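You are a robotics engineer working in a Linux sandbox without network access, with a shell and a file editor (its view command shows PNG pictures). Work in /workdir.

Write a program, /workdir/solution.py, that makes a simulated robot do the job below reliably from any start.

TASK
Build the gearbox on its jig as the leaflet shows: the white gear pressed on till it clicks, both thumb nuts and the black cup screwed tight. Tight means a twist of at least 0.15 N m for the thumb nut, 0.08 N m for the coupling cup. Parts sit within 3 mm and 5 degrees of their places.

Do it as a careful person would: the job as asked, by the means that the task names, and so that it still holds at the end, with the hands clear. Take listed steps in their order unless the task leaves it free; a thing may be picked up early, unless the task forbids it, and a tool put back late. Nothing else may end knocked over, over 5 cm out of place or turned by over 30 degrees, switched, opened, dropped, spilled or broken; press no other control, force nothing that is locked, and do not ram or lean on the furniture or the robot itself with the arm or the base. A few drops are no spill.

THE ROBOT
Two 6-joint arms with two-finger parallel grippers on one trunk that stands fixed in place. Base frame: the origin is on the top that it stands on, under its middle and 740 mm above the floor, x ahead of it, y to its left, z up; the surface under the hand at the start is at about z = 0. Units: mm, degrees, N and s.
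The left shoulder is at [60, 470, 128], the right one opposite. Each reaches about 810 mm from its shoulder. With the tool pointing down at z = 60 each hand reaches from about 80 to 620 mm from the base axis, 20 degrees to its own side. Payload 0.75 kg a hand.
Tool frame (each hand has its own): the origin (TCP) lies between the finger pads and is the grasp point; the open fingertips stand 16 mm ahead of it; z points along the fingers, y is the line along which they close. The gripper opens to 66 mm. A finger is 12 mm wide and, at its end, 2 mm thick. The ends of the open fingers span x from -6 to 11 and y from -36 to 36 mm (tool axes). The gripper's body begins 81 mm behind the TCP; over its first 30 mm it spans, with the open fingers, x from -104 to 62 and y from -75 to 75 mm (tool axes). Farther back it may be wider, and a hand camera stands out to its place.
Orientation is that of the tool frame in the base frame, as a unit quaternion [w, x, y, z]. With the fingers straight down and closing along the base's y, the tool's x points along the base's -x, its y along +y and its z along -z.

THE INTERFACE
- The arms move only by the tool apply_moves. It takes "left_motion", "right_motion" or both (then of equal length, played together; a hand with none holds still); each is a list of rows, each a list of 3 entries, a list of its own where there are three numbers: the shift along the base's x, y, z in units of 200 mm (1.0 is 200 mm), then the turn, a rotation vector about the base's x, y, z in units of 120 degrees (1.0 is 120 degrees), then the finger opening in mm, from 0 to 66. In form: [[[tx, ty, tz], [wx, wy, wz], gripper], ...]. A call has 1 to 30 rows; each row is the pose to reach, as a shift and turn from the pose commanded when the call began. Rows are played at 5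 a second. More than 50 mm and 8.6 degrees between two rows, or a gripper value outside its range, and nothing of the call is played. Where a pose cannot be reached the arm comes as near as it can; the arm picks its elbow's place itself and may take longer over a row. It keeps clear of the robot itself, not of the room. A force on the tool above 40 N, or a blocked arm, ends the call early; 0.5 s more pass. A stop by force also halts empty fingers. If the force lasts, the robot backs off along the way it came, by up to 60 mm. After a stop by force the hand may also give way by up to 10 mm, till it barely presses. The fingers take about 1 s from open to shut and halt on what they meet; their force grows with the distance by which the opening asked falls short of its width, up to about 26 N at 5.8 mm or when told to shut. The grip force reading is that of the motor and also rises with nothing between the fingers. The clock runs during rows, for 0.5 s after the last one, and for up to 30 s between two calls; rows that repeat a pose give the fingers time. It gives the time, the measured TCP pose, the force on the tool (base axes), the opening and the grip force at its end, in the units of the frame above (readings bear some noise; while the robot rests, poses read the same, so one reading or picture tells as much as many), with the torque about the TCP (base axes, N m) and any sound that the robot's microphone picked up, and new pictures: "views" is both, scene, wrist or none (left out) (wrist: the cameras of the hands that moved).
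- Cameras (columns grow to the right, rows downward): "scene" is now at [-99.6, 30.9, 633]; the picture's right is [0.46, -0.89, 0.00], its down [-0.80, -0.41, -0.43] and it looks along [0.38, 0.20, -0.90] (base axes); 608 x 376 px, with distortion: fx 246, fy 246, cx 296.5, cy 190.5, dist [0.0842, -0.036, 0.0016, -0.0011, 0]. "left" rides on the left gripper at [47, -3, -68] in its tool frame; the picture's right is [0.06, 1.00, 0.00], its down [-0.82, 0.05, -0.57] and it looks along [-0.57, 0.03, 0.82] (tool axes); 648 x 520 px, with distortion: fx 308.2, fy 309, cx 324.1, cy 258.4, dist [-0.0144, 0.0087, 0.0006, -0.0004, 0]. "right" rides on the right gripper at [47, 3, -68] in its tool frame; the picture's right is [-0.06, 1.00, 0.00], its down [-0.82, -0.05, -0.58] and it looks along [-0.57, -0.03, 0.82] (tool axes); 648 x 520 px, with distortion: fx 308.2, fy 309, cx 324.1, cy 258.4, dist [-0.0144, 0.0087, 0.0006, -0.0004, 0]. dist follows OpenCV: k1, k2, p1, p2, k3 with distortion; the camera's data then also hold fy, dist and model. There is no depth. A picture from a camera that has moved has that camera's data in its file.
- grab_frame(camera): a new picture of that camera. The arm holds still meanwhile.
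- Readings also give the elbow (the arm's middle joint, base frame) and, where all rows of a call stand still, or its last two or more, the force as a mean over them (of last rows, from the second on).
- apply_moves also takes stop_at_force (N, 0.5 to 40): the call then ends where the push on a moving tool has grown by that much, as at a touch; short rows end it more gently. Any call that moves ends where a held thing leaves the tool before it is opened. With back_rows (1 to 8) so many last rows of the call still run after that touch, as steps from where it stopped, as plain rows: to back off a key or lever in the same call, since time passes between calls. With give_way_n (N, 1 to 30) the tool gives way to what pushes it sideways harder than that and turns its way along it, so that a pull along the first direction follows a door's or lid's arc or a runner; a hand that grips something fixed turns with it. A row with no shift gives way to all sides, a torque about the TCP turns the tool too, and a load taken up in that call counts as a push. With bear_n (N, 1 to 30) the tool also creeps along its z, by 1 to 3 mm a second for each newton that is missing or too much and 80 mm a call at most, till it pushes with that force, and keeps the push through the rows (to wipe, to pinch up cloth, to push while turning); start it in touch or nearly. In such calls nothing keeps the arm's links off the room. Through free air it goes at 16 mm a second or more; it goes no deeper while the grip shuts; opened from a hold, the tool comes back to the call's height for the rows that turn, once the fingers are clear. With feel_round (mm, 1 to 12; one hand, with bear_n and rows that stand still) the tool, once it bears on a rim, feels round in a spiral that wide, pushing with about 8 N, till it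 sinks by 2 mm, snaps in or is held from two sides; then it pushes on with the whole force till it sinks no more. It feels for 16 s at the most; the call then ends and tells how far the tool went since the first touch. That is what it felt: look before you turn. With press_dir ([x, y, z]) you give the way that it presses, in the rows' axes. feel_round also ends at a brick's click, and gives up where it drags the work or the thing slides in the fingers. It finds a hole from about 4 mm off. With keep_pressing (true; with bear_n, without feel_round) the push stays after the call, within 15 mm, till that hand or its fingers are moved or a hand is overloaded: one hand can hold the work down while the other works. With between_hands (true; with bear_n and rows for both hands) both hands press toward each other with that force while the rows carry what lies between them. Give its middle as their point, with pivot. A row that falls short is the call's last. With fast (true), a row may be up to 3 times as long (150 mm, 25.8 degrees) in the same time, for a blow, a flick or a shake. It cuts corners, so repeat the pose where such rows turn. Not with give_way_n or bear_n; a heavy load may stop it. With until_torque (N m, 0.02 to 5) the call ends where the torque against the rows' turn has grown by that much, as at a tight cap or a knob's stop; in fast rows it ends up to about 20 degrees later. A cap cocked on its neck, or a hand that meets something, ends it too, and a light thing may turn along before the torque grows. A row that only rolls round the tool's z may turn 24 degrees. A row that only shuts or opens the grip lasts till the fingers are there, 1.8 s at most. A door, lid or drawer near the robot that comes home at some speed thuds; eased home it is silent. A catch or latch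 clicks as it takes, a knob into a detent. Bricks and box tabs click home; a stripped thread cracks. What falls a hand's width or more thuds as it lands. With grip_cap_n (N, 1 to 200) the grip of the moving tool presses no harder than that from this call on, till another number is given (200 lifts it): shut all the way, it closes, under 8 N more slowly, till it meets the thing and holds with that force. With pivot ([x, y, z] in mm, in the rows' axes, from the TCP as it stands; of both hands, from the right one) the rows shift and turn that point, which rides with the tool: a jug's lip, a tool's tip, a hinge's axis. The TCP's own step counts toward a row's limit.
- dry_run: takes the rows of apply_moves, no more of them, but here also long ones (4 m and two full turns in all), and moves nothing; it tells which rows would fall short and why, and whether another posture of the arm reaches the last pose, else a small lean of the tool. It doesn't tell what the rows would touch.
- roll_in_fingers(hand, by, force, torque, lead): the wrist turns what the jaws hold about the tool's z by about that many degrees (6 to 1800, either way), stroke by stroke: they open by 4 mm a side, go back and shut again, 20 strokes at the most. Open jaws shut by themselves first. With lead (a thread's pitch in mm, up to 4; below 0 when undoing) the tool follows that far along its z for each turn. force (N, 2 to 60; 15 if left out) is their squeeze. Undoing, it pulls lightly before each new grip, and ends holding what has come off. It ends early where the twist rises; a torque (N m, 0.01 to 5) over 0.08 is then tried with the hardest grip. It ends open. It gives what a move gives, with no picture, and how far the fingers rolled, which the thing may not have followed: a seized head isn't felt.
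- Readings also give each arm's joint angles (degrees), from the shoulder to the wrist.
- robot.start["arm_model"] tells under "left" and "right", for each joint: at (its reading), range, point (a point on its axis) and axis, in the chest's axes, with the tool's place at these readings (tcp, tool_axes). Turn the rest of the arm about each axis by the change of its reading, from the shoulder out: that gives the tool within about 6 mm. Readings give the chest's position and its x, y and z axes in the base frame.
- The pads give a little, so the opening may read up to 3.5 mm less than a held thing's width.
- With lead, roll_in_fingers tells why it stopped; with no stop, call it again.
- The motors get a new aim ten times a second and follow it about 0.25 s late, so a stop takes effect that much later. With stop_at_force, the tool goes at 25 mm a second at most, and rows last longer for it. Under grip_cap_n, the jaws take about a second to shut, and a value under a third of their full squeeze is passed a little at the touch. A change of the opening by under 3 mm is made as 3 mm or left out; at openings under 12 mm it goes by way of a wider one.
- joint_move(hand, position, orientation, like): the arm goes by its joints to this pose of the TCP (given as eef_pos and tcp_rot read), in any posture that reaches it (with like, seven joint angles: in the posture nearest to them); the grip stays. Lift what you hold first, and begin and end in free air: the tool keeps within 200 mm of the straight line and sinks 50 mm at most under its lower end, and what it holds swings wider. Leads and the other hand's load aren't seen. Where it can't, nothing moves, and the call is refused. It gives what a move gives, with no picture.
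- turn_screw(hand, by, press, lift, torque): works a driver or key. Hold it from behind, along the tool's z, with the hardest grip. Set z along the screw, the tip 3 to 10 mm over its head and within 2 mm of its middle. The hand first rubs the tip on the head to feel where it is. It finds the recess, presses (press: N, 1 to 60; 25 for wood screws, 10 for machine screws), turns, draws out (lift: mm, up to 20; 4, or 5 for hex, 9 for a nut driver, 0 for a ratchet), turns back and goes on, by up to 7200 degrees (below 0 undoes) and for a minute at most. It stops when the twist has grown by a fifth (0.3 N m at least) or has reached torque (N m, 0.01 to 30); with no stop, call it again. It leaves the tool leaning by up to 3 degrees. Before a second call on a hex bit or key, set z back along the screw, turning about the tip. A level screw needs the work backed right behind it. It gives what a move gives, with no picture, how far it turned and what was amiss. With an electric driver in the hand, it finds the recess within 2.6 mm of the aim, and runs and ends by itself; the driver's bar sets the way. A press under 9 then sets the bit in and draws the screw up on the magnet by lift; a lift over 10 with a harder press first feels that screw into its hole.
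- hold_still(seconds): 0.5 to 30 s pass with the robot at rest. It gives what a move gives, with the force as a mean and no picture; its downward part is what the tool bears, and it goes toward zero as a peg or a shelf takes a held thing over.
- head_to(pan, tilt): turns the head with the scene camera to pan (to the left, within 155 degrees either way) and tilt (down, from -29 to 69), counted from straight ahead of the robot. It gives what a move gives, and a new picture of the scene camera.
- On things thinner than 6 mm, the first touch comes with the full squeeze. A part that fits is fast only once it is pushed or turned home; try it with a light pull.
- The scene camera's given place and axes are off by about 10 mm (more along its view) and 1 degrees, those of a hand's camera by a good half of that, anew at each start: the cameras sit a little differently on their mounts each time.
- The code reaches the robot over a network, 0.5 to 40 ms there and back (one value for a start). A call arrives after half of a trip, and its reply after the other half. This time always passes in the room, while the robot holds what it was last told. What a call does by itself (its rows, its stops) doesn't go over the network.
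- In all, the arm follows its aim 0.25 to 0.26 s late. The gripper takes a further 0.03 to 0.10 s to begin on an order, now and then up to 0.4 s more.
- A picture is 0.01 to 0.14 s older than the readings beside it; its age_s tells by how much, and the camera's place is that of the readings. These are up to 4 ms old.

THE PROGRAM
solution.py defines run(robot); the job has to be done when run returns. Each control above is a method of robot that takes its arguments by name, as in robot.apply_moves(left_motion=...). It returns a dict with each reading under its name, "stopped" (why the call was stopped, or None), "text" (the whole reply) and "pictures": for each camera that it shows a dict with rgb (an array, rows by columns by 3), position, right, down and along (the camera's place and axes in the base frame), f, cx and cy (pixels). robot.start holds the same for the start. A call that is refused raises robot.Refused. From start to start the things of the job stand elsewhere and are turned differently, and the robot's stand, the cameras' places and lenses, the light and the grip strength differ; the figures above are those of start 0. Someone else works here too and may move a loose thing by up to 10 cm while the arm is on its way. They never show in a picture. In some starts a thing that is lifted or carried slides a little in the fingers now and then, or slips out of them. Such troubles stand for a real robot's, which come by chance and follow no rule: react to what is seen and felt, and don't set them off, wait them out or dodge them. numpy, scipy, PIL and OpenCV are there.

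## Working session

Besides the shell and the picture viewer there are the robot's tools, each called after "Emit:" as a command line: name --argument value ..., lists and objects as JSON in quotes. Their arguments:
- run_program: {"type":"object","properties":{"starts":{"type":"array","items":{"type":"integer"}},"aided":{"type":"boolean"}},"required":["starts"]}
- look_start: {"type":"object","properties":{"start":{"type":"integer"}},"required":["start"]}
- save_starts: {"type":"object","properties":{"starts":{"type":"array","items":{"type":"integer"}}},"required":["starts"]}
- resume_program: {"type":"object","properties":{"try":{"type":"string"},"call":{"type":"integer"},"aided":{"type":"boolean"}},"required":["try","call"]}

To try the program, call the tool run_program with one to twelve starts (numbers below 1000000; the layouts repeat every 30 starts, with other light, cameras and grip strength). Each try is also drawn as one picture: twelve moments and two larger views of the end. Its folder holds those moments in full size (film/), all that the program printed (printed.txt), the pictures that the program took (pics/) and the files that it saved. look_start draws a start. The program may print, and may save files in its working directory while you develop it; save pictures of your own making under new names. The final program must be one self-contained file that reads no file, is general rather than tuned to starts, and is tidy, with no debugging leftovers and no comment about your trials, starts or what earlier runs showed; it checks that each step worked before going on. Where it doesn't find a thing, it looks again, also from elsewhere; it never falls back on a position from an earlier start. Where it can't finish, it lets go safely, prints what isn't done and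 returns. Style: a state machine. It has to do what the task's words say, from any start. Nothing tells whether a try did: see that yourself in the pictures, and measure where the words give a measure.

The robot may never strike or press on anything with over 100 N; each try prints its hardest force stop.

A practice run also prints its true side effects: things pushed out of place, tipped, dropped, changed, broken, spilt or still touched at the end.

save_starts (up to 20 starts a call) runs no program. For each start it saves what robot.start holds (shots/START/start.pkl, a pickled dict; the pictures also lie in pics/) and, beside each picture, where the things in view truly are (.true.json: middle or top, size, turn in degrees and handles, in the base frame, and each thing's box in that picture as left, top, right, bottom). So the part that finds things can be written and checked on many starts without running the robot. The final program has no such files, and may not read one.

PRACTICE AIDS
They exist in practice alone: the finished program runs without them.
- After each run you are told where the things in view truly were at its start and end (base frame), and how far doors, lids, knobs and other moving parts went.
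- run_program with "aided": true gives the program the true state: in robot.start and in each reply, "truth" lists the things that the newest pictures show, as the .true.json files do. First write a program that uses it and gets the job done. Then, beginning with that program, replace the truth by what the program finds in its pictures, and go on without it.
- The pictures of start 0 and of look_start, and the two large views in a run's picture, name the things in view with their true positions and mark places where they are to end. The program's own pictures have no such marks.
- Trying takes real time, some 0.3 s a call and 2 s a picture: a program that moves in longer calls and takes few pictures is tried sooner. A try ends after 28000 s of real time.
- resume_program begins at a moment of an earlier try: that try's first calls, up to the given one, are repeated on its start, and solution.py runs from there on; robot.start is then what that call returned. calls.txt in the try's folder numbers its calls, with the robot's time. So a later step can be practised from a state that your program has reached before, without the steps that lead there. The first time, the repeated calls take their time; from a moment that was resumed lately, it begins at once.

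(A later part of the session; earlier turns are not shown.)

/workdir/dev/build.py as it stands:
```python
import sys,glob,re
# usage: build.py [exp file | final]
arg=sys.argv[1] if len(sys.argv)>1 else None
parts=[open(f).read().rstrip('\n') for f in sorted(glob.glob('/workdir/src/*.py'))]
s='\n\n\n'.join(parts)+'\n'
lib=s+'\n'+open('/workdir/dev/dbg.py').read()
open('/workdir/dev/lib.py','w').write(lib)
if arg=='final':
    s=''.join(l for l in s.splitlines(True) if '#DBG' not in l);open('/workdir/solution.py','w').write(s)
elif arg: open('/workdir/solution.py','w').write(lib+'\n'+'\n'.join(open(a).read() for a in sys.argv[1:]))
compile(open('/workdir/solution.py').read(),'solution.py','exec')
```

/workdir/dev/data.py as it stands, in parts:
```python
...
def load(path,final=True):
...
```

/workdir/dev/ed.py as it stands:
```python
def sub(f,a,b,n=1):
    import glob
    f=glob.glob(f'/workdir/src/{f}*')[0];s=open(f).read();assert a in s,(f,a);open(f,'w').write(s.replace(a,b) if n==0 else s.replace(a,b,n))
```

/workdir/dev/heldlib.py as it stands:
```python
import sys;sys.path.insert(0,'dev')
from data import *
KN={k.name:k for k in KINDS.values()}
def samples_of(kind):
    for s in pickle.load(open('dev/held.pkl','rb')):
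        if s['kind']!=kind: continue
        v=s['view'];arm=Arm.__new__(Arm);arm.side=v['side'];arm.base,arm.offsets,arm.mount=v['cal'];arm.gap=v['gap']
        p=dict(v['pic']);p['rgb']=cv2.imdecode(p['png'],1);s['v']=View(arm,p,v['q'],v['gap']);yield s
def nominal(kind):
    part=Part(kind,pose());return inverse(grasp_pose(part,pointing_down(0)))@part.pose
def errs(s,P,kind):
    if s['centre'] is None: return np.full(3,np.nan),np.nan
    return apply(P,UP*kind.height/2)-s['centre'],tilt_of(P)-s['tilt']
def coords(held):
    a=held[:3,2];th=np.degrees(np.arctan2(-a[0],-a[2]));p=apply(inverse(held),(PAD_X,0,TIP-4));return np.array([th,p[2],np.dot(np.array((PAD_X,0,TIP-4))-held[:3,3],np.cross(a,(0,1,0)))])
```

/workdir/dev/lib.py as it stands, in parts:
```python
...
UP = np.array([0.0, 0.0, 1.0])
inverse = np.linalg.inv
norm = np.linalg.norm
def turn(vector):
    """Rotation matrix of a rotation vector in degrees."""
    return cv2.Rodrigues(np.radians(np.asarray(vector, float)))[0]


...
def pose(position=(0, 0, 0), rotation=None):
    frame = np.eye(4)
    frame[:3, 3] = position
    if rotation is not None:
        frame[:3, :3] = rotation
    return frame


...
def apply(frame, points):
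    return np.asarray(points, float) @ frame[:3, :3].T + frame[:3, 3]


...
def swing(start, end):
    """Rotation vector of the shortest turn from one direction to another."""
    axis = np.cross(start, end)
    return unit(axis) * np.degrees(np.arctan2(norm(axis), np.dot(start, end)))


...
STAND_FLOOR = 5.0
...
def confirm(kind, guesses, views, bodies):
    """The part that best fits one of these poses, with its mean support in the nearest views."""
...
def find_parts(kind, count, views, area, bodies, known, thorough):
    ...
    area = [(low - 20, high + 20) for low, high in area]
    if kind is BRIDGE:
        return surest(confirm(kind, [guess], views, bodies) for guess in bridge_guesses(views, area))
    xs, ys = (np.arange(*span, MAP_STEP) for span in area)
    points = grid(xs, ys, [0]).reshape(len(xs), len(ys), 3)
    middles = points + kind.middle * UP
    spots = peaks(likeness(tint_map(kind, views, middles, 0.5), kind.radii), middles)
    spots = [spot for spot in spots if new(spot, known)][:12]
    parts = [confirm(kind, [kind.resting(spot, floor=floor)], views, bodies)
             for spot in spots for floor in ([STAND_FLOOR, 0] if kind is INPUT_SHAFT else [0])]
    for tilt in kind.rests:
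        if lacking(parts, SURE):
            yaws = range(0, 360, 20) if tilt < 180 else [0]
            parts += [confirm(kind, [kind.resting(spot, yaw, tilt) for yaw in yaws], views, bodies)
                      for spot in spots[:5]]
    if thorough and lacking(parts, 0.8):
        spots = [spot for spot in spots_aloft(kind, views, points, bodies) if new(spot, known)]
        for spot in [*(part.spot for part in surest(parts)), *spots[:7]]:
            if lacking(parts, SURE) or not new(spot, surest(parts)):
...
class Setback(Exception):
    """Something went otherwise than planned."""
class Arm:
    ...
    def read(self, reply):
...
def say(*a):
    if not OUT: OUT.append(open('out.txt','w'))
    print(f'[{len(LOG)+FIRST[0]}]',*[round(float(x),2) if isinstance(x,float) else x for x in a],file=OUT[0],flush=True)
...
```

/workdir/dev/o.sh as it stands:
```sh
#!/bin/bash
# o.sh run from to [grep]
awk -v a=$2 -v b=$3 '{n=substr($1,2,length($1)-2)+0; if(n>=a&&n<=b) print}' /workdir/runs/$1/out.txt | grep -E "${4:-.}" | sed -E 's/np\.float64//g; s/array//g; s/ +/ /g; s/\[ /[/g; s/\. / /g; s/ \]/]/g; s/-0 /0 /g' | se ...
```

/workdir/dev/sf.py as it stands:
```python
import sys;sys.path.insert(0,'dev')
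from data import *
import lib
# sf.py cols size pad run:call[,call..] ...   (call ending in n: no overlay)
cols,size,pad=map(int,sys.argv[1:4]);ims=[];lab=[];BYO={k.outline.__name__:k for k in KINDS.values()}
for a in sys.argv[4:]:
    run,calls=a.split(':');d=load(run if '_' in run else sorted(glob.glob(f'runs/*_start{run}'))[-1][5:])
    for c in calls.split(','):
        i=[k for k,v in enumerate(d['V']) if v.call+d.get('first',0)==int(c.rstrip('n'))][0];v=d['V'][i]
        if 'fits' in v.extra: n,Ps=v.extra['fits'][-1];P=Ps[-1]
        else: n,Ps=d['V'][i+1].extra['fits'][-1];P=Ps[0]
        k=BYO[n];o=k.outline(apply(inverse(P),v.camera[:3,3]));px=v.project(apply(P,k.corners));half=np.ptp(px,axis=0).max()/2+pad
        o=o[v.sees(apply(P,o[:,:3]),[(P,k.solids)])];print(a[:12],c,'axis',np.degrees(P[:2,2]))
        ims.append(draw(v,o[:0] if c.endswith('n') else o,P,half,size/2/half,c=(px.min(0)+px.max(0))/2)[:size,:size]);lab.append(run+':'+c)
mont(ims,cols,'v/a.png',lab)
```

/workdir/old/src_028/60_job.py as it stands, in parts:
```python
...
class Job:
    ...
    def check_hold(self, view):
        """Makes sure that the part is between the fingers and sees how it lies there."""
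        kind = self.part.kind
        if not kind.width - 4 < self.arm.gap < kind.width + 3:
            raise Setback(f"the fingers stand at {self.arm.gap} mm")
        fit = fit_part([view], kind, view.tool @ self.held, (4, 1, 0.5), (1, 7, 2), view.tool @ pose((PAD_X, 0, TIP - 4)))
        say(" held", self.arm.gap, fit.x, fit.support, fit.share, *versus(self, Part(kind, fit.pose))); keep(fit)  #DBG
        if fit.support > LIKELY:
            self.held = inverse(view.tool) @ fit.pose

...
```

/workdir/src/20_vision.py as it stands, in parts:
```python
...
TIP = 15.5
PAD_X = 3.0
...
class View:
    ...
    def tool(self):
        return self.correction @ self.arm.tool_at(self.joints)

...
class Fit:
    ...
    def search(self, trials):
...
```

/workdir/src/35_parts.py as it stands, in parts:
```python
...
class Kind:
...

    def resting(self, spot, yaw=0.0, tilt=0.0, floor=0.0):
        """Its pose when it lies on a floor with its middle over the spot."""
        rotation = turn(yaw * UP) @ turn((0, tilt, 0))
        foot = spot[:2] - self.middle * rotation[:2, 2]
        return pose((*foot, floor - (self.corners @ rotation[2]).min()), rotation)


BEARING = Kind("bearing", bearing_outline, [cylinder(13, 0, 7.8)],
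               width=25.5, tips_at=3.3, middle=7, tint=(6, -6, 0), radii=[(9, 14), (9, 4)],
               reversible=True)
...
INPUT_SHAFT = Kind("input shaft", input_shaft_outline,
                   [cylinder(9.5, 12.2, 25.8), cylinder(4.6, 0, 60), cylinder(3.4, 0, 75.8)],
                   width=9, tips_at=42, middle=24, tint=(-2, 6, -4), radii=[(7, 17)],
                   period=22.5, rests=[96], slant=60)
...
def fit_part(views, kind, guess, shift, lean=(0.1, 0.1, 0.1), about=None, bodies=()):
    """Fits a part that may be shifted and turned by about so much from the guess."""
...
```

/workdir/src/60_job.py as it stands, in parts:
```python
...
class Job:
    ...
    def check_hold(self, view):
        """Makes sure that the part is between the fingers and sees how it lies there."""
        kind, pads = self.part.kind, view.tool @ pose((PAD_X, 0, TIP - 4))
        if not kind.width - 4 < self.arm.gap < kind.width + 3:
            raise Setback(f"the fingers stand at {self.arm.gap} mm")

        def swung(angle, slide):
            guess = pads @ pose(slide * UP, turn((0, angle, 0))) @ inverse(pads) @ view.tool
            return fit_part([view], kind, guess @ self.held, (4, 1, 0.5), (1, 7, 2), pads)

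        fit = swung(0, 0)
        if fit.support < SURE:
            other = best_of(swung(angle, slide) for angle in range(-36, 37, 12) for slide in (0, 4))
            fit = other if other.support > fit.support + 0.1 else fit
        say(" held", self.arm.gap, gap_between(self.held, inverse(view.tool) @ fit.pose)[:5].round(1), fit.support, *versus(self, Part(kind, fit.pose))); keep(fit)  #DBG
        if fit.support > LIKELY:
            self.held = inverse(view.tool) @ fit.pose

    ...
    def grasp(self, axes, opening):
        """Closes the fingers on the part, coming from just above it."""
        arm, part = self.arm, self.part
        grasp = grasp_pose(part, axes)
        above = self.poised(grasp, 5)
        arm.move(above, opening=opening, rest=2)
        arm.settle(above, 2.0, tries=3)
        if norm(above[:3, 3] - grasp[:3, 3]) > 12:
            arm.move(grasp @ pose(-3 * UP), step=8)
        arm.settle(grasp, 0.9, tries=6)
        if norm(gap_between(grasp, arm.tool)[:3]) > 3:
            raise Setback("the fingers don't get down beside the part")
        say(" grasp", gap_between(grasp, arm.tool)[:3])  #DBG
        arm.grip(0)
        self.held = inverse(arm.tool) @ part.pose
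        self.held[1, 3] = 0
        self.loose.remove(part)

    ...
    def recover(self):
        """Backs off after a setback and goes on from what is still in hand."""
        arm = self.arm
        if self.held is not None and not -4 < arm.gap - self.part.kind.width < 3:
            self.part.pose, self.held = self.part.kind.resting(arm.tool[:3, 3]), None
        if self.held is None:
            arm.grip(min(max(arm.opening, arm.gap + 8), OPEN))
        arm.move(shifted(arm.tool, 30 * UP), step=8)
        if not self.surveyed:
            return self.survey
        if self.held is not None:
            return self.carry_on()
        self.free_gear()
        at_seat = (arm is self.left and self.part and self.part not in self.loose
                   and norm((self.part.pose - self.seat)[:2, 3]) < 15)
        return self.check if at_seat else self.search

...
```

```bash
cat /tmp/bash_jobs.1000/e11ed4cb3d2c/stdout
```

```text
8:0 150 8.5 [0 44 0] 0.82 42 [-2 0 1] 0	8:0 153 8.5 [-1 45 0] 0.81 42 [0 0 2] 1
8:23 151 8.6 [0 46 1] 0.9 49 [-1 1 1] 0	8:23 154 8.6 [0 45 0] 0.88 47 [0 0 1] 1
8:9 144 8.6 [0 45 1] 0.87 41 [-1 0 1] 0	8:9 147 8.6 [0 45 1] 0.7 27 [0 0 1] 0
9:0 150 8.5 [0 46 -1] 0.87 48 [-1 0 1] 0	9:0 153 8.5 [0 45 -1] 0.82 43 [0 1 1] 1
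9:0 161 8.5 [0 45 -1] 0.83 44 [0 1 1] 0	9:0 163 8.5 [-2 46 -1] 0.82 43 [0 1 1] 0
9:10 160 8.4 [0 45 -1] 0.87 46 [-1 1 2] 0	9:10 163 8.4 [0 44 -1] 0.85 44 [0 2 3] 1
9:10 167 8.4 [0 45 -1] 0.82 41 [0 1 2] 0	9:10 169 8.4 [-2 44 -1] 0.82 41 [1 1 3] 0
9:10 171 8.7 [-4 46 0] 0.72 30 [0 1 1] 0	9:13 151 8.6 [0 47 0] 0.84 43 [-1 1 0] 1
9:13 155 8.6 [-1 45 0] 0.8 39 [0 2 3] -1	9:13 163 8.3 [0 46 0] 0.8 39 [0 1 3] 0
9:13 165 8.6 [-2 47 1] 0.82 41 [0 1 1] 0	9:14 139 8.5 [0 45 -1] 0.73 32 [-3 0 1] 0
9:14 142 8.5 [-1 43 -1] 0.78 37 [0 2 3] 1	9:14 150 8.5 [-1 44 -1] 0.79 38 [0 2 3] 1
9:14 152 8.5 [-2 44 -1] 0.72 32 [0 1 3] 0	9:2 157 8.5 [0 46 0] 0.94 54 [-1 1 1] 0
9:2 160 8.5 [0 46 0] 0.87 48 [-1 1 1] 1	9:2 166 8.5 [-1 45 -1] 0.86 46 [0 1 2] 0
9:2 168 8.5 [-3 45 -1] 0.86 45 [0 1 1] 0	9:21 149 8.6 [0 44 0] 0.89 48 [0 0 2] 0
9:21 152 8.6 [0 44 -1] 0.83 43 [0 1 1] 1	9:21 156 8.6 [0 44 -1] 0.8 40 [0 1 1] 0
9:21 158 8.6 [-4 44 0] 0.77 36 [0 1 0] -1	9:23 156 6.5 [0 63 0] 0.88 48 [-2 0 2] -1
9:23 161 6.7 [28 65 0] 0.97 56 [0 1 1] -1	9:23 166 6.7 [30 65 1] 1.0 59 [0 1 1] -1
9:23 171 6.7 [5 63 1] 0.95 56 [-2 1 1] 1	9:23 174 6.7 [5 64 2] 0.95 55 [-2 1 1] 1
9:23 182 6.7 [-18 59 1] 0.78 29 [-5 3 5] 2	9:23 187 6.7 [-18 65 2] 0.92 37 [0 1 1] 0
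9:23 195 6.7 [-20 66 2] 0.91 34 [0 1 1] 1	9:23 197 6.7 [-22 66 2] 0.75 19 [0 2 1] -2
9:23 199 6.7 [-28 64 2] 0.8 19 [-1 0 3] 1	9:23 205 6.7 [-30 57 2] 0.95 23 [1 -1 9] -2
9:23 213 6.7 [-30 68 3] 0.86 19 [0 -4 1] -2	9:23 221 6.7 [-21 66 2] 0.91 32 [0 0 1] -1
9:23 223 6.7 [-12 66 2] 0.94 45 [0 0 1] 0	9:23 225 6.7 [-12 65 1] 0.91 43 [0 0 3] 0
9:23 227 6.7 [-12 67 2] 0.95 45 [1 1 0] 0	9:23 229 6.7 [-12 66 2] 0.93 44 [0 0 2] 0
9:23 235 6.7 [-10 56 2] 0.71 26 [-1 4 12] -5	9:23 239 6.7 [-19 56 -1] 0.76 25 [-1 -2 11] -4
9:23 246 6.7 [-12 68 2] 0.9 41 [1 0 0] 0	9:23 248 6.7 [-12 65 1] 0.9 42 [0 0 3] -1
9:23 250 6.7 [-13 65 1] 0.94 44 [0 -1 3] 0	9:23 252 6.7 [-12 67 4] 0.75 28 [1 -1 0] 2
9:23 254 6.7 [-9 60 3] 0.72 27 [0 -2 8] 5	9:23 259 6.7 [-19 57 -1] 0.78 30 [-1 -1 11] -3
9:23 264 6.7 [-14 68 2] 0.78 30 [0 0 1] 1	9:23 266 6.7 [-10 60 3] 0.68 23 [0 -2 8] 4
9:23 268 6.7 [-10 59 3] 0.7 25 [1 -2 8] 4	9:23 270 6.7 [-18 57 -1] 0.73 27 [0 -1 11] -4
9:23 272 6.7 [-19 56 -1] 0.77 29 [0 -2 12] -4	9:23 277 6.7 [-18 62 1] 0.87 36 [0 -1 6] -2
9:23 281 6.7 [-18 63 1] 0.88 35 [0 -1 5] -1	9:23 283 6.7 [-18 64 1] 0.89 38 [0 0 4] -1
9:23 289 6.7 [-20 60 1] 0.84 27 [-2 1 8] 1	9:23 293 6.7 [-18 59 0] 0.81 32 [-1 2 9] 2
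9:23 295 6.7 [-11 53 2] 0.78 31 [-2 2 15] 1	9:23 297 6.7 [-19 67 2] 0.88 32 [0 0 1] 0
9:23 299 6.7 [-20 66 2] 0.78 26 [-1 1 1] -2	9:23 301 6.7 [-21 65 1] 0.79 22 [-2 3 3] -3
9:24 153 8.4 [-1 43 -1] 0.78 37 [-1 1 2] 0	9:24 157 8.6 [-1 42 -1] 0.68 28 [-1 1 2] 0
9:24 164 8.6 [-2 42 -2] 0.72 32 [0 2 3] 2	9:24 170 8.6 [-1 44 -1] 0.81 40 [-1 0 2] 0
9:24 173 8.6 [-1 44 -1] 0.85 43 [-1 0 1] -1	9:24 178 8.6 [-1 44 0] 0.75 34 [-1 1 2] 0
9:24 181 8.6 [-1 43 -1] 0.72 31 [0 1 2] -1	9:24 189 8.6 [0 42 -2] 0.74 34 [0 2 3] -1
9:24 191 8.6 [-2 43 -1] 0.65 24 [0 1 2] 0	9:5 150 8.5 [0 45 -1] 0.86 45 [-1 0 1] 0
9:5 153 8.5 [-1 42 -2] 0.82 41 [0 2 3] 1	9:5 157 8.4 [-1 44 -2] 0.81 41 [0 2 2] 1
9:5 159 8.5 [-2 44 -2] 0.79 38 [0 1 2] 0	9:5 161 8.5 [-6 42 -2] 0.8 37 [0 2 3] 0
9:7 147 8.6 [-1 45 0] 0.87 46 [-1 0 1] 0	9:7 150 8.6 [-1 44 -1] 0.85 44 [0 2 3] 1
9:7 154 8.6 [-1 45 0] 0.84 43 [0 1 2] 1	9:7 156 8.6 [-2 45 0] 0.81 39 [0 1 1] 0
9:8 162 8.5 [-1 45 -1] 0.86 45 [-2 0 1] 0	9:8 165 8.5 [0 45 -1] 0.8 39 [-1 1 1] 0
9:8 169 8.5 [-1 44 -2] 0.76 35 [0 2 3] 1	9:8 171 8.5 [-2 44 -2] 0.75 34 [0 1 2] 1
9:9 144 8.6 [0 40 0] 0.89 43 [-1 0 1] 0	9:9 147 8.6 [-1 40 0] 0.82 37 [0 1 2] -1
9:9 150 8.6 [0 40 0] 0.83 38 [1 1 1] 1	9:9 153 8.6 [0 41 0] 0.78 34 [1 0 1] 0
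9:9 161 8.6 [-1 40 0] 0.74 29 [0 1 2] -1	9:9 163 8.6 [-1 40 0] 0.76 31 [0 1 2] 0
9:9 165 8.6 [-1 39 -1] 0.78 33 [0 1 2] -1	9:9 167 8.6 [0 40 0] 0.79 34 [0 0 2] 0
9:9 194 8.6 [-39 46 -4] 0.63 16 [3 5 -1] -10	9:9 198 8.6 [-48 38 -3] 0.9 33 [0 0 2] 0
9:9 205 8.6 [-48 38 -3] 0.91 34 [0 1 1] 0	9:9 211 8.6 [-48 38 -3] 0.96 37 [1 -1 1] 1
9:9 215 8.6 [-48 38 -3] 0.93 35 [0 -1 1] 0	9:9 217 8.6 [-49 38 -3] 0.96 37 [0 -1 1] 1
9:9 223 8.6 [-49 38 -3] 0.93 35 [0 0 1] 0	9:9 228 8.6 [-48 38 -3] 0.9 33 [1 0 2] 0
9:9 234 8.6 [-48 38 -3] 0.93 35 [0 0 2] 0	9:9 239 8.6 [-48 38 -3] 0.86 31 [0 0 2] 0
9:9 241 8.6 [-48 38 -3] 0.78 25 [0 0 2] 0	9:9 243 8.6 [-48 38 -4] 0.78 25 [0 0 1] 0
9:9 245 8.6 [-48 38 -3] 0.91 34 [1 0 2] 0	9:9 247 8.6 [-48 38 -3] 0.91 34 [0 0 2] 0
9:9 253 8.6 [-48 38 -3] 0.85 30 [1 1 1] 0	9:9 258 8.6 [-48 38 -3] 0.88 32 [0 0 2] 0
9:9 260 8.6 [-47 38 -3] 0.9 33 [1 -1 2] 0	9:9 262 8.6 [-59 41 0] 0.74 24 [4 0 -1] 12
9:9 264 8.6 [-65 43 1] 0.64 17 [7 1 -3] 21	9:9 269 8.6 [-30 66 1] 0.58 12 [0 -1 -26] 7
9:9 277 8.6 [-60 42 0] 0.65 18 [6 0 -2] 16	9:9 279 8.6 [-49 39 -1] 0.6 13 [4 0 0] 7
9:9 281 8.6 [-11 63 3] 0.6 16 [-5 1 -22] 28	9:9 283 8.6 [-48 41 -2] 0.63 15 [2 -1 -2] 5
9:9 289 8.6 [-12 62 3] 0.64 19 [-2 1 -23] 17	9:9 295 8.6 [-29 66 0] 0.58 12 [2 -1 -26] -2
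9:9 297 8.6 [-41 70 2] 0.68 21 [9 -1 -31] 3	9:9 299 8.6 [-40 75 -2] 0.63 18 [6 -1 -36] 4
9:9 305 8.6 [-31 66 0] 0.68 17 [7 -2 -27] -3	9:9 313 8.6 [-21 69 -1] 0.67 12 [0 0 -31] 2
9:9 315 8.6 [-10 74 3] 0.55 13 [-3 2 -35] 16	9:9 317 8.6 [-20 66 2] 0.66 15 [3 -2 -28] 7
9:9 319 8.6 [-29 36 -2] 0.7 19 [2 -1 2] -2	9:9 325 8.6 [-30 37 -2] 0.56 10 [2 -1 2] 2
9:9 333 8.6 [-21 58 -3] 0.59 9 [2 -2 -19] -7	9:9 335 8.6 [11 74 -3] 0.5 11 [-17 -2 -29] 23
9:9 352 8.6 [-6 43 -3] 0.76 34 [-1 1 3] 0	
```

```bash
cd /workdir && cat > dev/scr.py <<'E'
import sys,re,glob,numpy as np
from collections import defaultdict,Counter
np.set_printoptions(precision=1,suppress=True)
D=defaultdict(list);N=defaultdict(list)
for r in sorted(glob.glob(f'runs/{sys.argv[1]}_*')):
    if r.endswith(('029_start9','029_start23')): continue
    for l in open(r+'/out.txt'):
        m=re.search(r'## fit (.*) [\d.]+',l)
        if m: name=m[1];g=0
        if ' over ' in l: k=0;g+=1;N[name,g].append(0)
        m=re.search(r' (scr|dip) +\[(.*?)\] \[(.*?)\]',l)
        if m:
            D[name,g,k].append([float(x) for x in (m[2]+' '+m[3]).split()]);N[name,g][-1]=k;k+=1
for key in N:
    print(key[0][:18],key[1],dict(sorted(Counter(N[key]).items())),' '.join(f'{np.median(D[(*key,k)],0)[:3]}' for k in range(4) if len(D[(*key,k)])>1).replace('  ',' '))
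E
python dev/scr.py 029; grep -h SETBACK runs/029_start{0,2,5,7,8,10,13,14,21,24}/out.txt | sed -E 's/^\[[0-9]+\] //; s/row [0-9]+//' | cut -c1-80 | sort | uniq -c; cat runs/029_start{0,2,5,7,8,10,13,14,21,24}/printed.txt | grep -v "stopped in" | cut -c1-80 | sort | uniq -c | sort -rn | head -30
```

```text
      2 SETBACK stopped in  (left hand): the force on the tool passed its limit at 40 N 
      1 SETBACK stopped in  (left hand): the force on the tool passed its limit at 43 N 
      4 SETBACK stopped in  (left hand): the held thing left the tool; the commanded pos
      1 SETBACK stopped in  (right hand): the held thing left the tool; the commanded po
      1 SETBACK the shaft has swung in the fingers
     10 The gearbox is built.
      1 upper output bearing: the part isn't where it was
      1 output shaft: the part isn't where it was
      1 input shaft: the shaft has swung in the fingers
      1 bridge: the part isn't where it wasTraceback (most recent call last):
  File "/workdir/dev/scr.py", line 13, in <module>
    D[name,g,k].append([float(x) for x in (m[2]+' '+m[3]).split()]);N[name,g][-1]=k;k+=1
                                                                    ~~~~~~~~~^^^^
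IndexError: list assignment index out of range
```

```bash
cd /workdir && sed -i "s/if m: name=m\[1\];g=0/if m: name=m[1];g=0;k=0/; s/        if m:$/        if m and g:/" dev/scr.py && python dev/scr.py 029
```

```text
lower output beari 1 {1: 7, 2: 3} [-0.2 0.2 5.2] [0.3 0. 2.3] [-0.  0.3 1.9]
lower input bearin 1 {1: 8, 2: 2} [-0.1 0.3 4.3] [0.2 0.3 2.4] [ 0. -0.2 1.3]
output shaft 1 {1: 1, 2: 9} [ 0.4 -0. 11.8] [-0.1 0.5 6.2] [-1.1 1.8 1.7]
input shaft 1 {1: 1, 2: 8, 3: 2} [-0.2 -0.1 13.2] [0.1 0.3 8. ] [-1.1 2.2 2.6] [-0.7 5.  2.4]
bridge 1 {1: 6, 2: 4} [-0.3 -0.2 43.5] [-0.2 0.8 36.7] [-1.  0.4 21.6]
bridge 2 {2: 6, 3: 2} [-0.3 -0.2 22.8] [-0.3 -0.2 18.1] [-0.5 0.2 12.3] [-0.3 -0.2 7.8]
first thumb nut 1 {1: 3, 2: 6, 3: 1} [-0.1 0.1 14.6] [ 0.2 -0.5 11. ] [ 0. -0.6 5.8]
second thumb nut 1 {1: 7, 2: 3} [ 0.1 -0.4 15.3] [-0. -0.1 9.1] [-0.1 -0.1 6.7]
upper output beari 1 {1: 6, 2: 1, 3: 3} [ 0.2 -0.2 17.1] [ 0.2 0.1 10.7] [ 0. -0.1 5.6] [0.1 0.3 1.7]
upper input bearin 1 {1: 6, 2: 3, 3: 1} [-0.1 0. 36.1] [-0.1 0.6 30.4] [-1.2 1. 27.6]
upper input bearin 2 {1: 8, 2: 1, 3: 1} [-0.2 -0.4 19.1] [-0.5 0.5 13.4] [-0.4 0.3 7.2]
upper input bearin 3 {0: 1, 1: 7, 4: 1} [-0.5 0.5 4.6] [0. 0.5 1.8]
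spacer 1 {1: 8, 2: 2} [ 0.2 -0.1 27.8] [-0.1 0.5 22.3] [-1.4 1.6 17.2]
spacer 2 {1: 5, 2: 5} [-0.2 0.4 10.9] [-0.6 0.6 5.1] [-0.4 0.4 1.6]
white gear 1 {2: 4, 3: 6} [-0.1 -0.2 19.6] [-0.2 0.5 13.7] [-1.2 0.8 7.3] [-0.7 0.9 2.4]
black cup 1 {1: 6, 2: 2, 3: 2} [-0.1 -0.6 11. ] [-0.3 0.2 6.4] [-0.5 0.4 8.1] [ 0.6 -0.4 5.4]
upper output beari 2 {1: 6, 2: 1} [-0.3 0.3 5. ] [0.1 0.2 1.9]
```

```bash
cd /workdir && python - <<'E'
import sys;sys.path.insert(0,'dev')
from ed import sub
# finding
sub('37','''    parts = [confirm(kind, [kind.resting(spot, floor=floor)], views, bodies)
             for spot in spots for floor in ([STAND_FLOOR, 0] if kind is INPUT_SHAFT else [0])]
''','''    floor = STAND_FLOOR if kind is INPUT_SHAFT else 0
    parts = [confirm(kind, [kind.resting(spot, floor=floor)], views, bodies) for spot in spots]
''')
# in-hand fit
sub('35','''    def resting(self, spot''','''    def fills(self, gap):
        """Whether fingers that stand at this gap can have it between them."""
        return abs(gap - self.width) < 0.5 + 0.12 * self.width

    def resting(self, spot''')
open('src/35_parts.py','a').write('''

def squared(held):
    """A pose in the tool's frame, put midway between the pads and parallel to them."""
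    axis = held[:3, 2]
    return pose(held[:3, 3] * (1, 0, 1), turn(swing(axis, axis * (1, 0, 1))) @ held[:3, :3])


def fit_held(view, kind, held):
    """Fits a part between the fingers, where it may have swung or slid along its axis."""
    pads = pose((PAD_X, 0, TIP - 4))

    def moved(angle, slide):
        swung = view.tool @ pads @ pose(rotation=turn((0, angle, 0))) @ inverse(pads)
        guess = swung @ squared(held) @ pose(-slide * UP)
        return fit_part([view], kind, guess, (4, 1, 0.5), (1, 7, 2), view.tool @ pads)

    fit = moved(0, 0)
    if fit.support > 0.75:
        return fit
    slides = (-4, 0, 4, 8) if kind.height > 20 else (0, 4)
    other = max((moved(angle, slide) for angle in range(-36, 37, 12) for slide in slides),
                key=lambda fit: fit.evidence)
    return other if other.evidence > 1.25 * fit.evidence + 4 else fit
''')
s=open('src/60_job.py').read();a=s.index('        kind, pads = self.part.kind, view.tool');b=s.index('        say(" held"')
s=s[:a]+'''        kind = self.part.kind
        if not kind.fills(self.arm.gap):
            raise Setback(f"the fingers stand at {self.arm.gap} mm")
        fit = fit_held(view, kind, self.held)
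'''+s[b:];open('src/60_job.py','w').write(s)
sub('60','''        self.held = inverse(arm.tool) @ part.pose
        self.held[1, 3] = 0
''','''        self.held = squared(inverse(arm.tool) @ part.pose)
''')
sub('60','if self.held is not None and not -4 < arm.gap - self.part.kind.width < 3:','if self.held is not None and not self.part.kind.fills(arm.gap):')
E
python dev/build.py; cat > dev/t4.py <<'E'
from heldlib import *
import time
rng=np.random.default_rng(int(sys.argv[1]))
for name in sys.argv[2:]:
  kind=KN[name];res=[];gaps=[]
  ref=None
  if kind is INPUT_SHAFT:
    ref=dict(pickle.load(open('dev/heldfits_i0.pkl','rb'))+pickle.load(open('dev/heldfits_i1.pkl','rb')))
  for i,s in enumerate(samples_of(name)):
    view=s['v'];H=s['held'];gaps.append(view.gap)
    if ref: H=max(ref[i],key=lambda f:f[1])[3]
    e,dt=errs(s,view.tool@H,kind)
    if not kind.fills(view.gap) or not(norm(e)<4.5 and abs(dt)<3.5): continue
    if kind is BEARING and i%3: continue
    H=H@pose(-UP*np.clip(e[2]-0.5,0,3)*(kind is INPUT_SHAFT))
    row=[]
    for ang,sl in ((0,0),(rng.choice([-7,7]),rng.uniform(0,2)),(rng.uniform(-30,30),rng.uniform(0,4))):
        pads=pose((PAD_X,0,TIP-4));G=pads@pose(rotation=turn((0,ang,0)))@inverse(pads)@H@pose(sl*UP)
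        f=fit_held(view,kind,G);P=inverse(view.tool)@f.pose
        foot=apply(inverse(H),P[:3,3]);row+=[norm(foot[:2]),abs(foot[2]),norm(swing(H[:3,2],P[:3,2])),f.support]
    res.append(row)
    if row[0]>1.5 or row[2]>3: print('  ',s['run'],s['call'],np.array(row[:4]))
  res=np.array(res);print(name,len(res),'gaps',np.percentile(gaps,[0,50,100]),'min support',res[:,3].min().round(2))
  for k in (0,4,8): print('   med',np.median(res[:,k:k+4],0),'bad',((res[:,k]>2.5)|(res[:,k+2]>5)).sum(),flush=True)
E
export OMP_NUM_THREADS=1 OPENBLAS_NUM_THREADS=1; (python dev/t4.py 0 "input shaft" bridge cup > v/h0.txt &  python dev/t4.py 0 "output shaft" bearing "thumb nut" spacer "white gear" > v/h1.txt; wait); cat v/h0.txt v/h1.txt
```

```text
   028_start9 147 [3.42 0.14 6.4  0.62]
   029_start24 164 [1.69 0.1  1.3  0.63]
   029_start24 191 [8.91 0.8  7.35 0.55]
   029_start9 325 [3.93 1.59 1.86 0.82]
input shaft 80 gaps [6.5 8.6 8.7] min support 0.55
   med [0.08 0.45 0.41 0.81] bad 3
   med [0.04 0.97 0.25 0.82] bad 1
   med [0.13 1.25 0.57 0.81] bad 11
bridge 34 gaps [37.6 37.8 38. ] min support 0.63
   med [0.   0.01 0.05 0.77] bad 0
   med [0.02 0.07 0.11 0.76] bad 0
   med [0.06 0.1  0.18 0.77] bad 0
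cup 24 gaps [18.4 19.5 19.8] min support 0.74
   med [0.03 0.09 0.08 0.84] bad 0
   med [0.18 0.65 0.65 0.83] bad 0
   med [0.2  0.8  0.77 0.82] bad 0
output shaft 55 gaps [8.6 8.9 9.1] min support 0.7
   med [0.01 0.01 0.01 0.8 ] bad 0
   med [0.02 0.13 0.07 0.8 ] bad 0
   med [0.06 0.19 0.11 0.8 ] bad 0
bearing 48 gaps [24.8 25.  25.3] min support 0.9
   med [0.06 0.07 0.2  1.  ] bad 0
   med [0.53 0.72 1.23 1.  ] bad 0
   med [1.13 1.59 2.63 0.97] bad 6
   029_start0 296 [0.4  0.31 5.59 0.55]
   029_start14 207 [0.64 0.29 4.33 0.7 ]
thumb nut 51 gaps [22.3 22.6 23. ] min support 0.54
   med [0.1  0.18 0.25 0.81] bad 1
   med [0.33 0.78 0.51 0.76] bad 1
   med [0.45 1.09 0.89 0.79] bad 6
spacer 17 gaps [14.9 15.1 15.2] min support 0.67
   med [0.05 0.1  0.38 0.86] bad 0
   med [0.39 0.82 1.72 0.87] bad 4
   med [0.42 1.31 2.64 0.83] bad 5
white gear 21 gaps [40.  40.2 40.4] min support 0.91
   med [0.1  0.13 0.18 1.  ] bad 0
   med [0.34 0.43 0.6  1.  ] bad 0
   med [0.37 0.59 0.98 1.  ] bad 0
```

```bash
cd /workdir && python - <<'E'
import sys;sys.path.insert(0,'dev')
from ed import sub
sub('35','(4, 1, 0.5), (1, 7, 2), view.tool @ pads)','(2, 1, 0.5), (1, 6, 2), view.tool @ pads)')
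sub('35','range(-36, 37, 12) for slide','range(-36, 37, 6) for slide')
E
python dev/build.py; export OMP_NUM_THREADS=1 OPENBLAS_NUM_THREADS=1; (python dev/t4.py 0 "input shaft" bridge cup > v/h0.txt &  python dev/t4.py 0 "output shaft" bearing "thumb nut" spacer "white gear" > v/h1.txt; wait); cat v/h0.txt v/h1.txt | tr -s ' ' | awk '/med/{printf "%s;",$0;next}{printf "\n%s",$0}'
```

```text
 029_start9 325 [3.91 1.6 1.84 0.87]
input shaft 80 gaps [6.5 8.6 8.7] min support 0.65 med [0.06 0.44 0.39 0.82] bad 1; med [0.05 1.07 0.24 0.81] bad 5; med [0.09 1.07 0.44 0.82] bad 3;
bridge 34 gaps [37.6 37.8 38. ] min support 0.63 med [0.01 0.01 0.04 0.77] bad 0; med [0.04 0.08 0.14 0.78] bad 0; med [0.06 0.08 0.17 0.78] bad 0;
cup 24 gaps [18.4 19.5 19.8] min support 0.76 med [0.03 0.08 0.08 0.83] bad 0; med [0.18 0.68 0.6 0.82] bad 0; med [0.21 0.67 0.77 0.83] bad 2;
output shaft 55 gaps [8.6 8.9 9.1] min support 0.7 med [0.01 0.01 0.01 0.8 ] bad 0; med [0.05 0.13 0.1 0.8 ] bad 0; med [0.04 0.17 0.14 0.8 ] bad 0;
bearing 48 gaps [24.8 25. 25.3] min support 0.9 med [0.05 0.06 0.19 1. ] bad 0; med [0.52 0.72 1.22 1. ] bad 0; med [1.02 1.33 2.51 0.97] bad 5;
 029_start0 296 [0.29 0.25 5.18 0.55]
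thumb nut 51 gaps [22.3 22.6 23. ] min support 0.55 med [0.1 0.19 0.28 0.81] bad 1; med [0.34 0.78 0.53 0.76] bad 1; med [0.44 0.86 1. 0.78] bad 6;
spacer 17 gaps [14.9 15.1 15.2] min support 0.67 med [0.05 0.11 0.44 0.85] bad 0; med [0.36 0.79 1.57 0.87] bad 2; med [0.41 1.23 2.73 0.82] bad 5;
white gear 21 gaps [40. 40.2 40.4] min support 0.91 med [0.09 0.13 0.17 1. ] bad 0; med [0.33 0.43 0.6 1. ] bad 0; med [0.38 0.58 0.83 1. ] bad 0;
```

```bash
cd /workdir && python dev/sf.py 4 300 15 0:296n,296 14:207n,207; dev/o.sh 029_start0 286 312 | cut -c1-140
```

```text
0:296n,296 296n axis [ 1.08 -0.26]
0:296n,296 296 axis [ 1.08 -0.26]
14:207n,207 207n axis [ 1.41 -2.48]
14:207n,207 207 axis [ 1.41 -2.48]
[287] close [[0.3 -0.2 0.2 0  -0.1 -0] 0.9] [201 368 6.] 0 1.0 | err [-0.2 -0.2 -0.5] tilt 0 [0.0 13.0] 
[293] grasp [0.44 0.5 0.11]
[296] held 22.5 [0.1 0.2 0.1 0.2 1.4] 0.48 [203 368 27.] 1 1.0 | err [-0.1 0 -0.7] tilt 0 [21.0 34.0] 
[296] ## fit second thumb nut 645.9
[299] jig [-0.01 0.56 0.25 -0.06 0.05 -0.04] 0.93 0.16
[299] held 22.5 [0.2 0.1 0.3 -0.1 -1.7] 0.88 [336 158 79.] 2 1.0 | err [-0.3 -0.6 0.3] tilt 0 [72.0 85.0] 
[301] over 14.3 [-0.03 -0.01 17.44]
[302] dip [0.38 -0.27 14.94] [-2.8 2.2 1.3]
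[303] scr [-0.11 -0.47 8.73] [0.6 -2.2 3]
[305] ## check second thumb nut 666.1
[307] jig [-0.13 0.35 0.19 -0.05 0.05 -0.08] 0.79 0.27
[309] jig [-0.06 0.46 -0.24 -0.08 -0.08 0.09] 0.94 0.35
[309] check [0.27 -0.2 5.75] 0.36 0.94 [336 158 66.] 0 1.0 | err [0.2 -0.5 -0.8] tilt 0 [60.0 73.0] 
[309] ## screw second thumb nut 671.4
```

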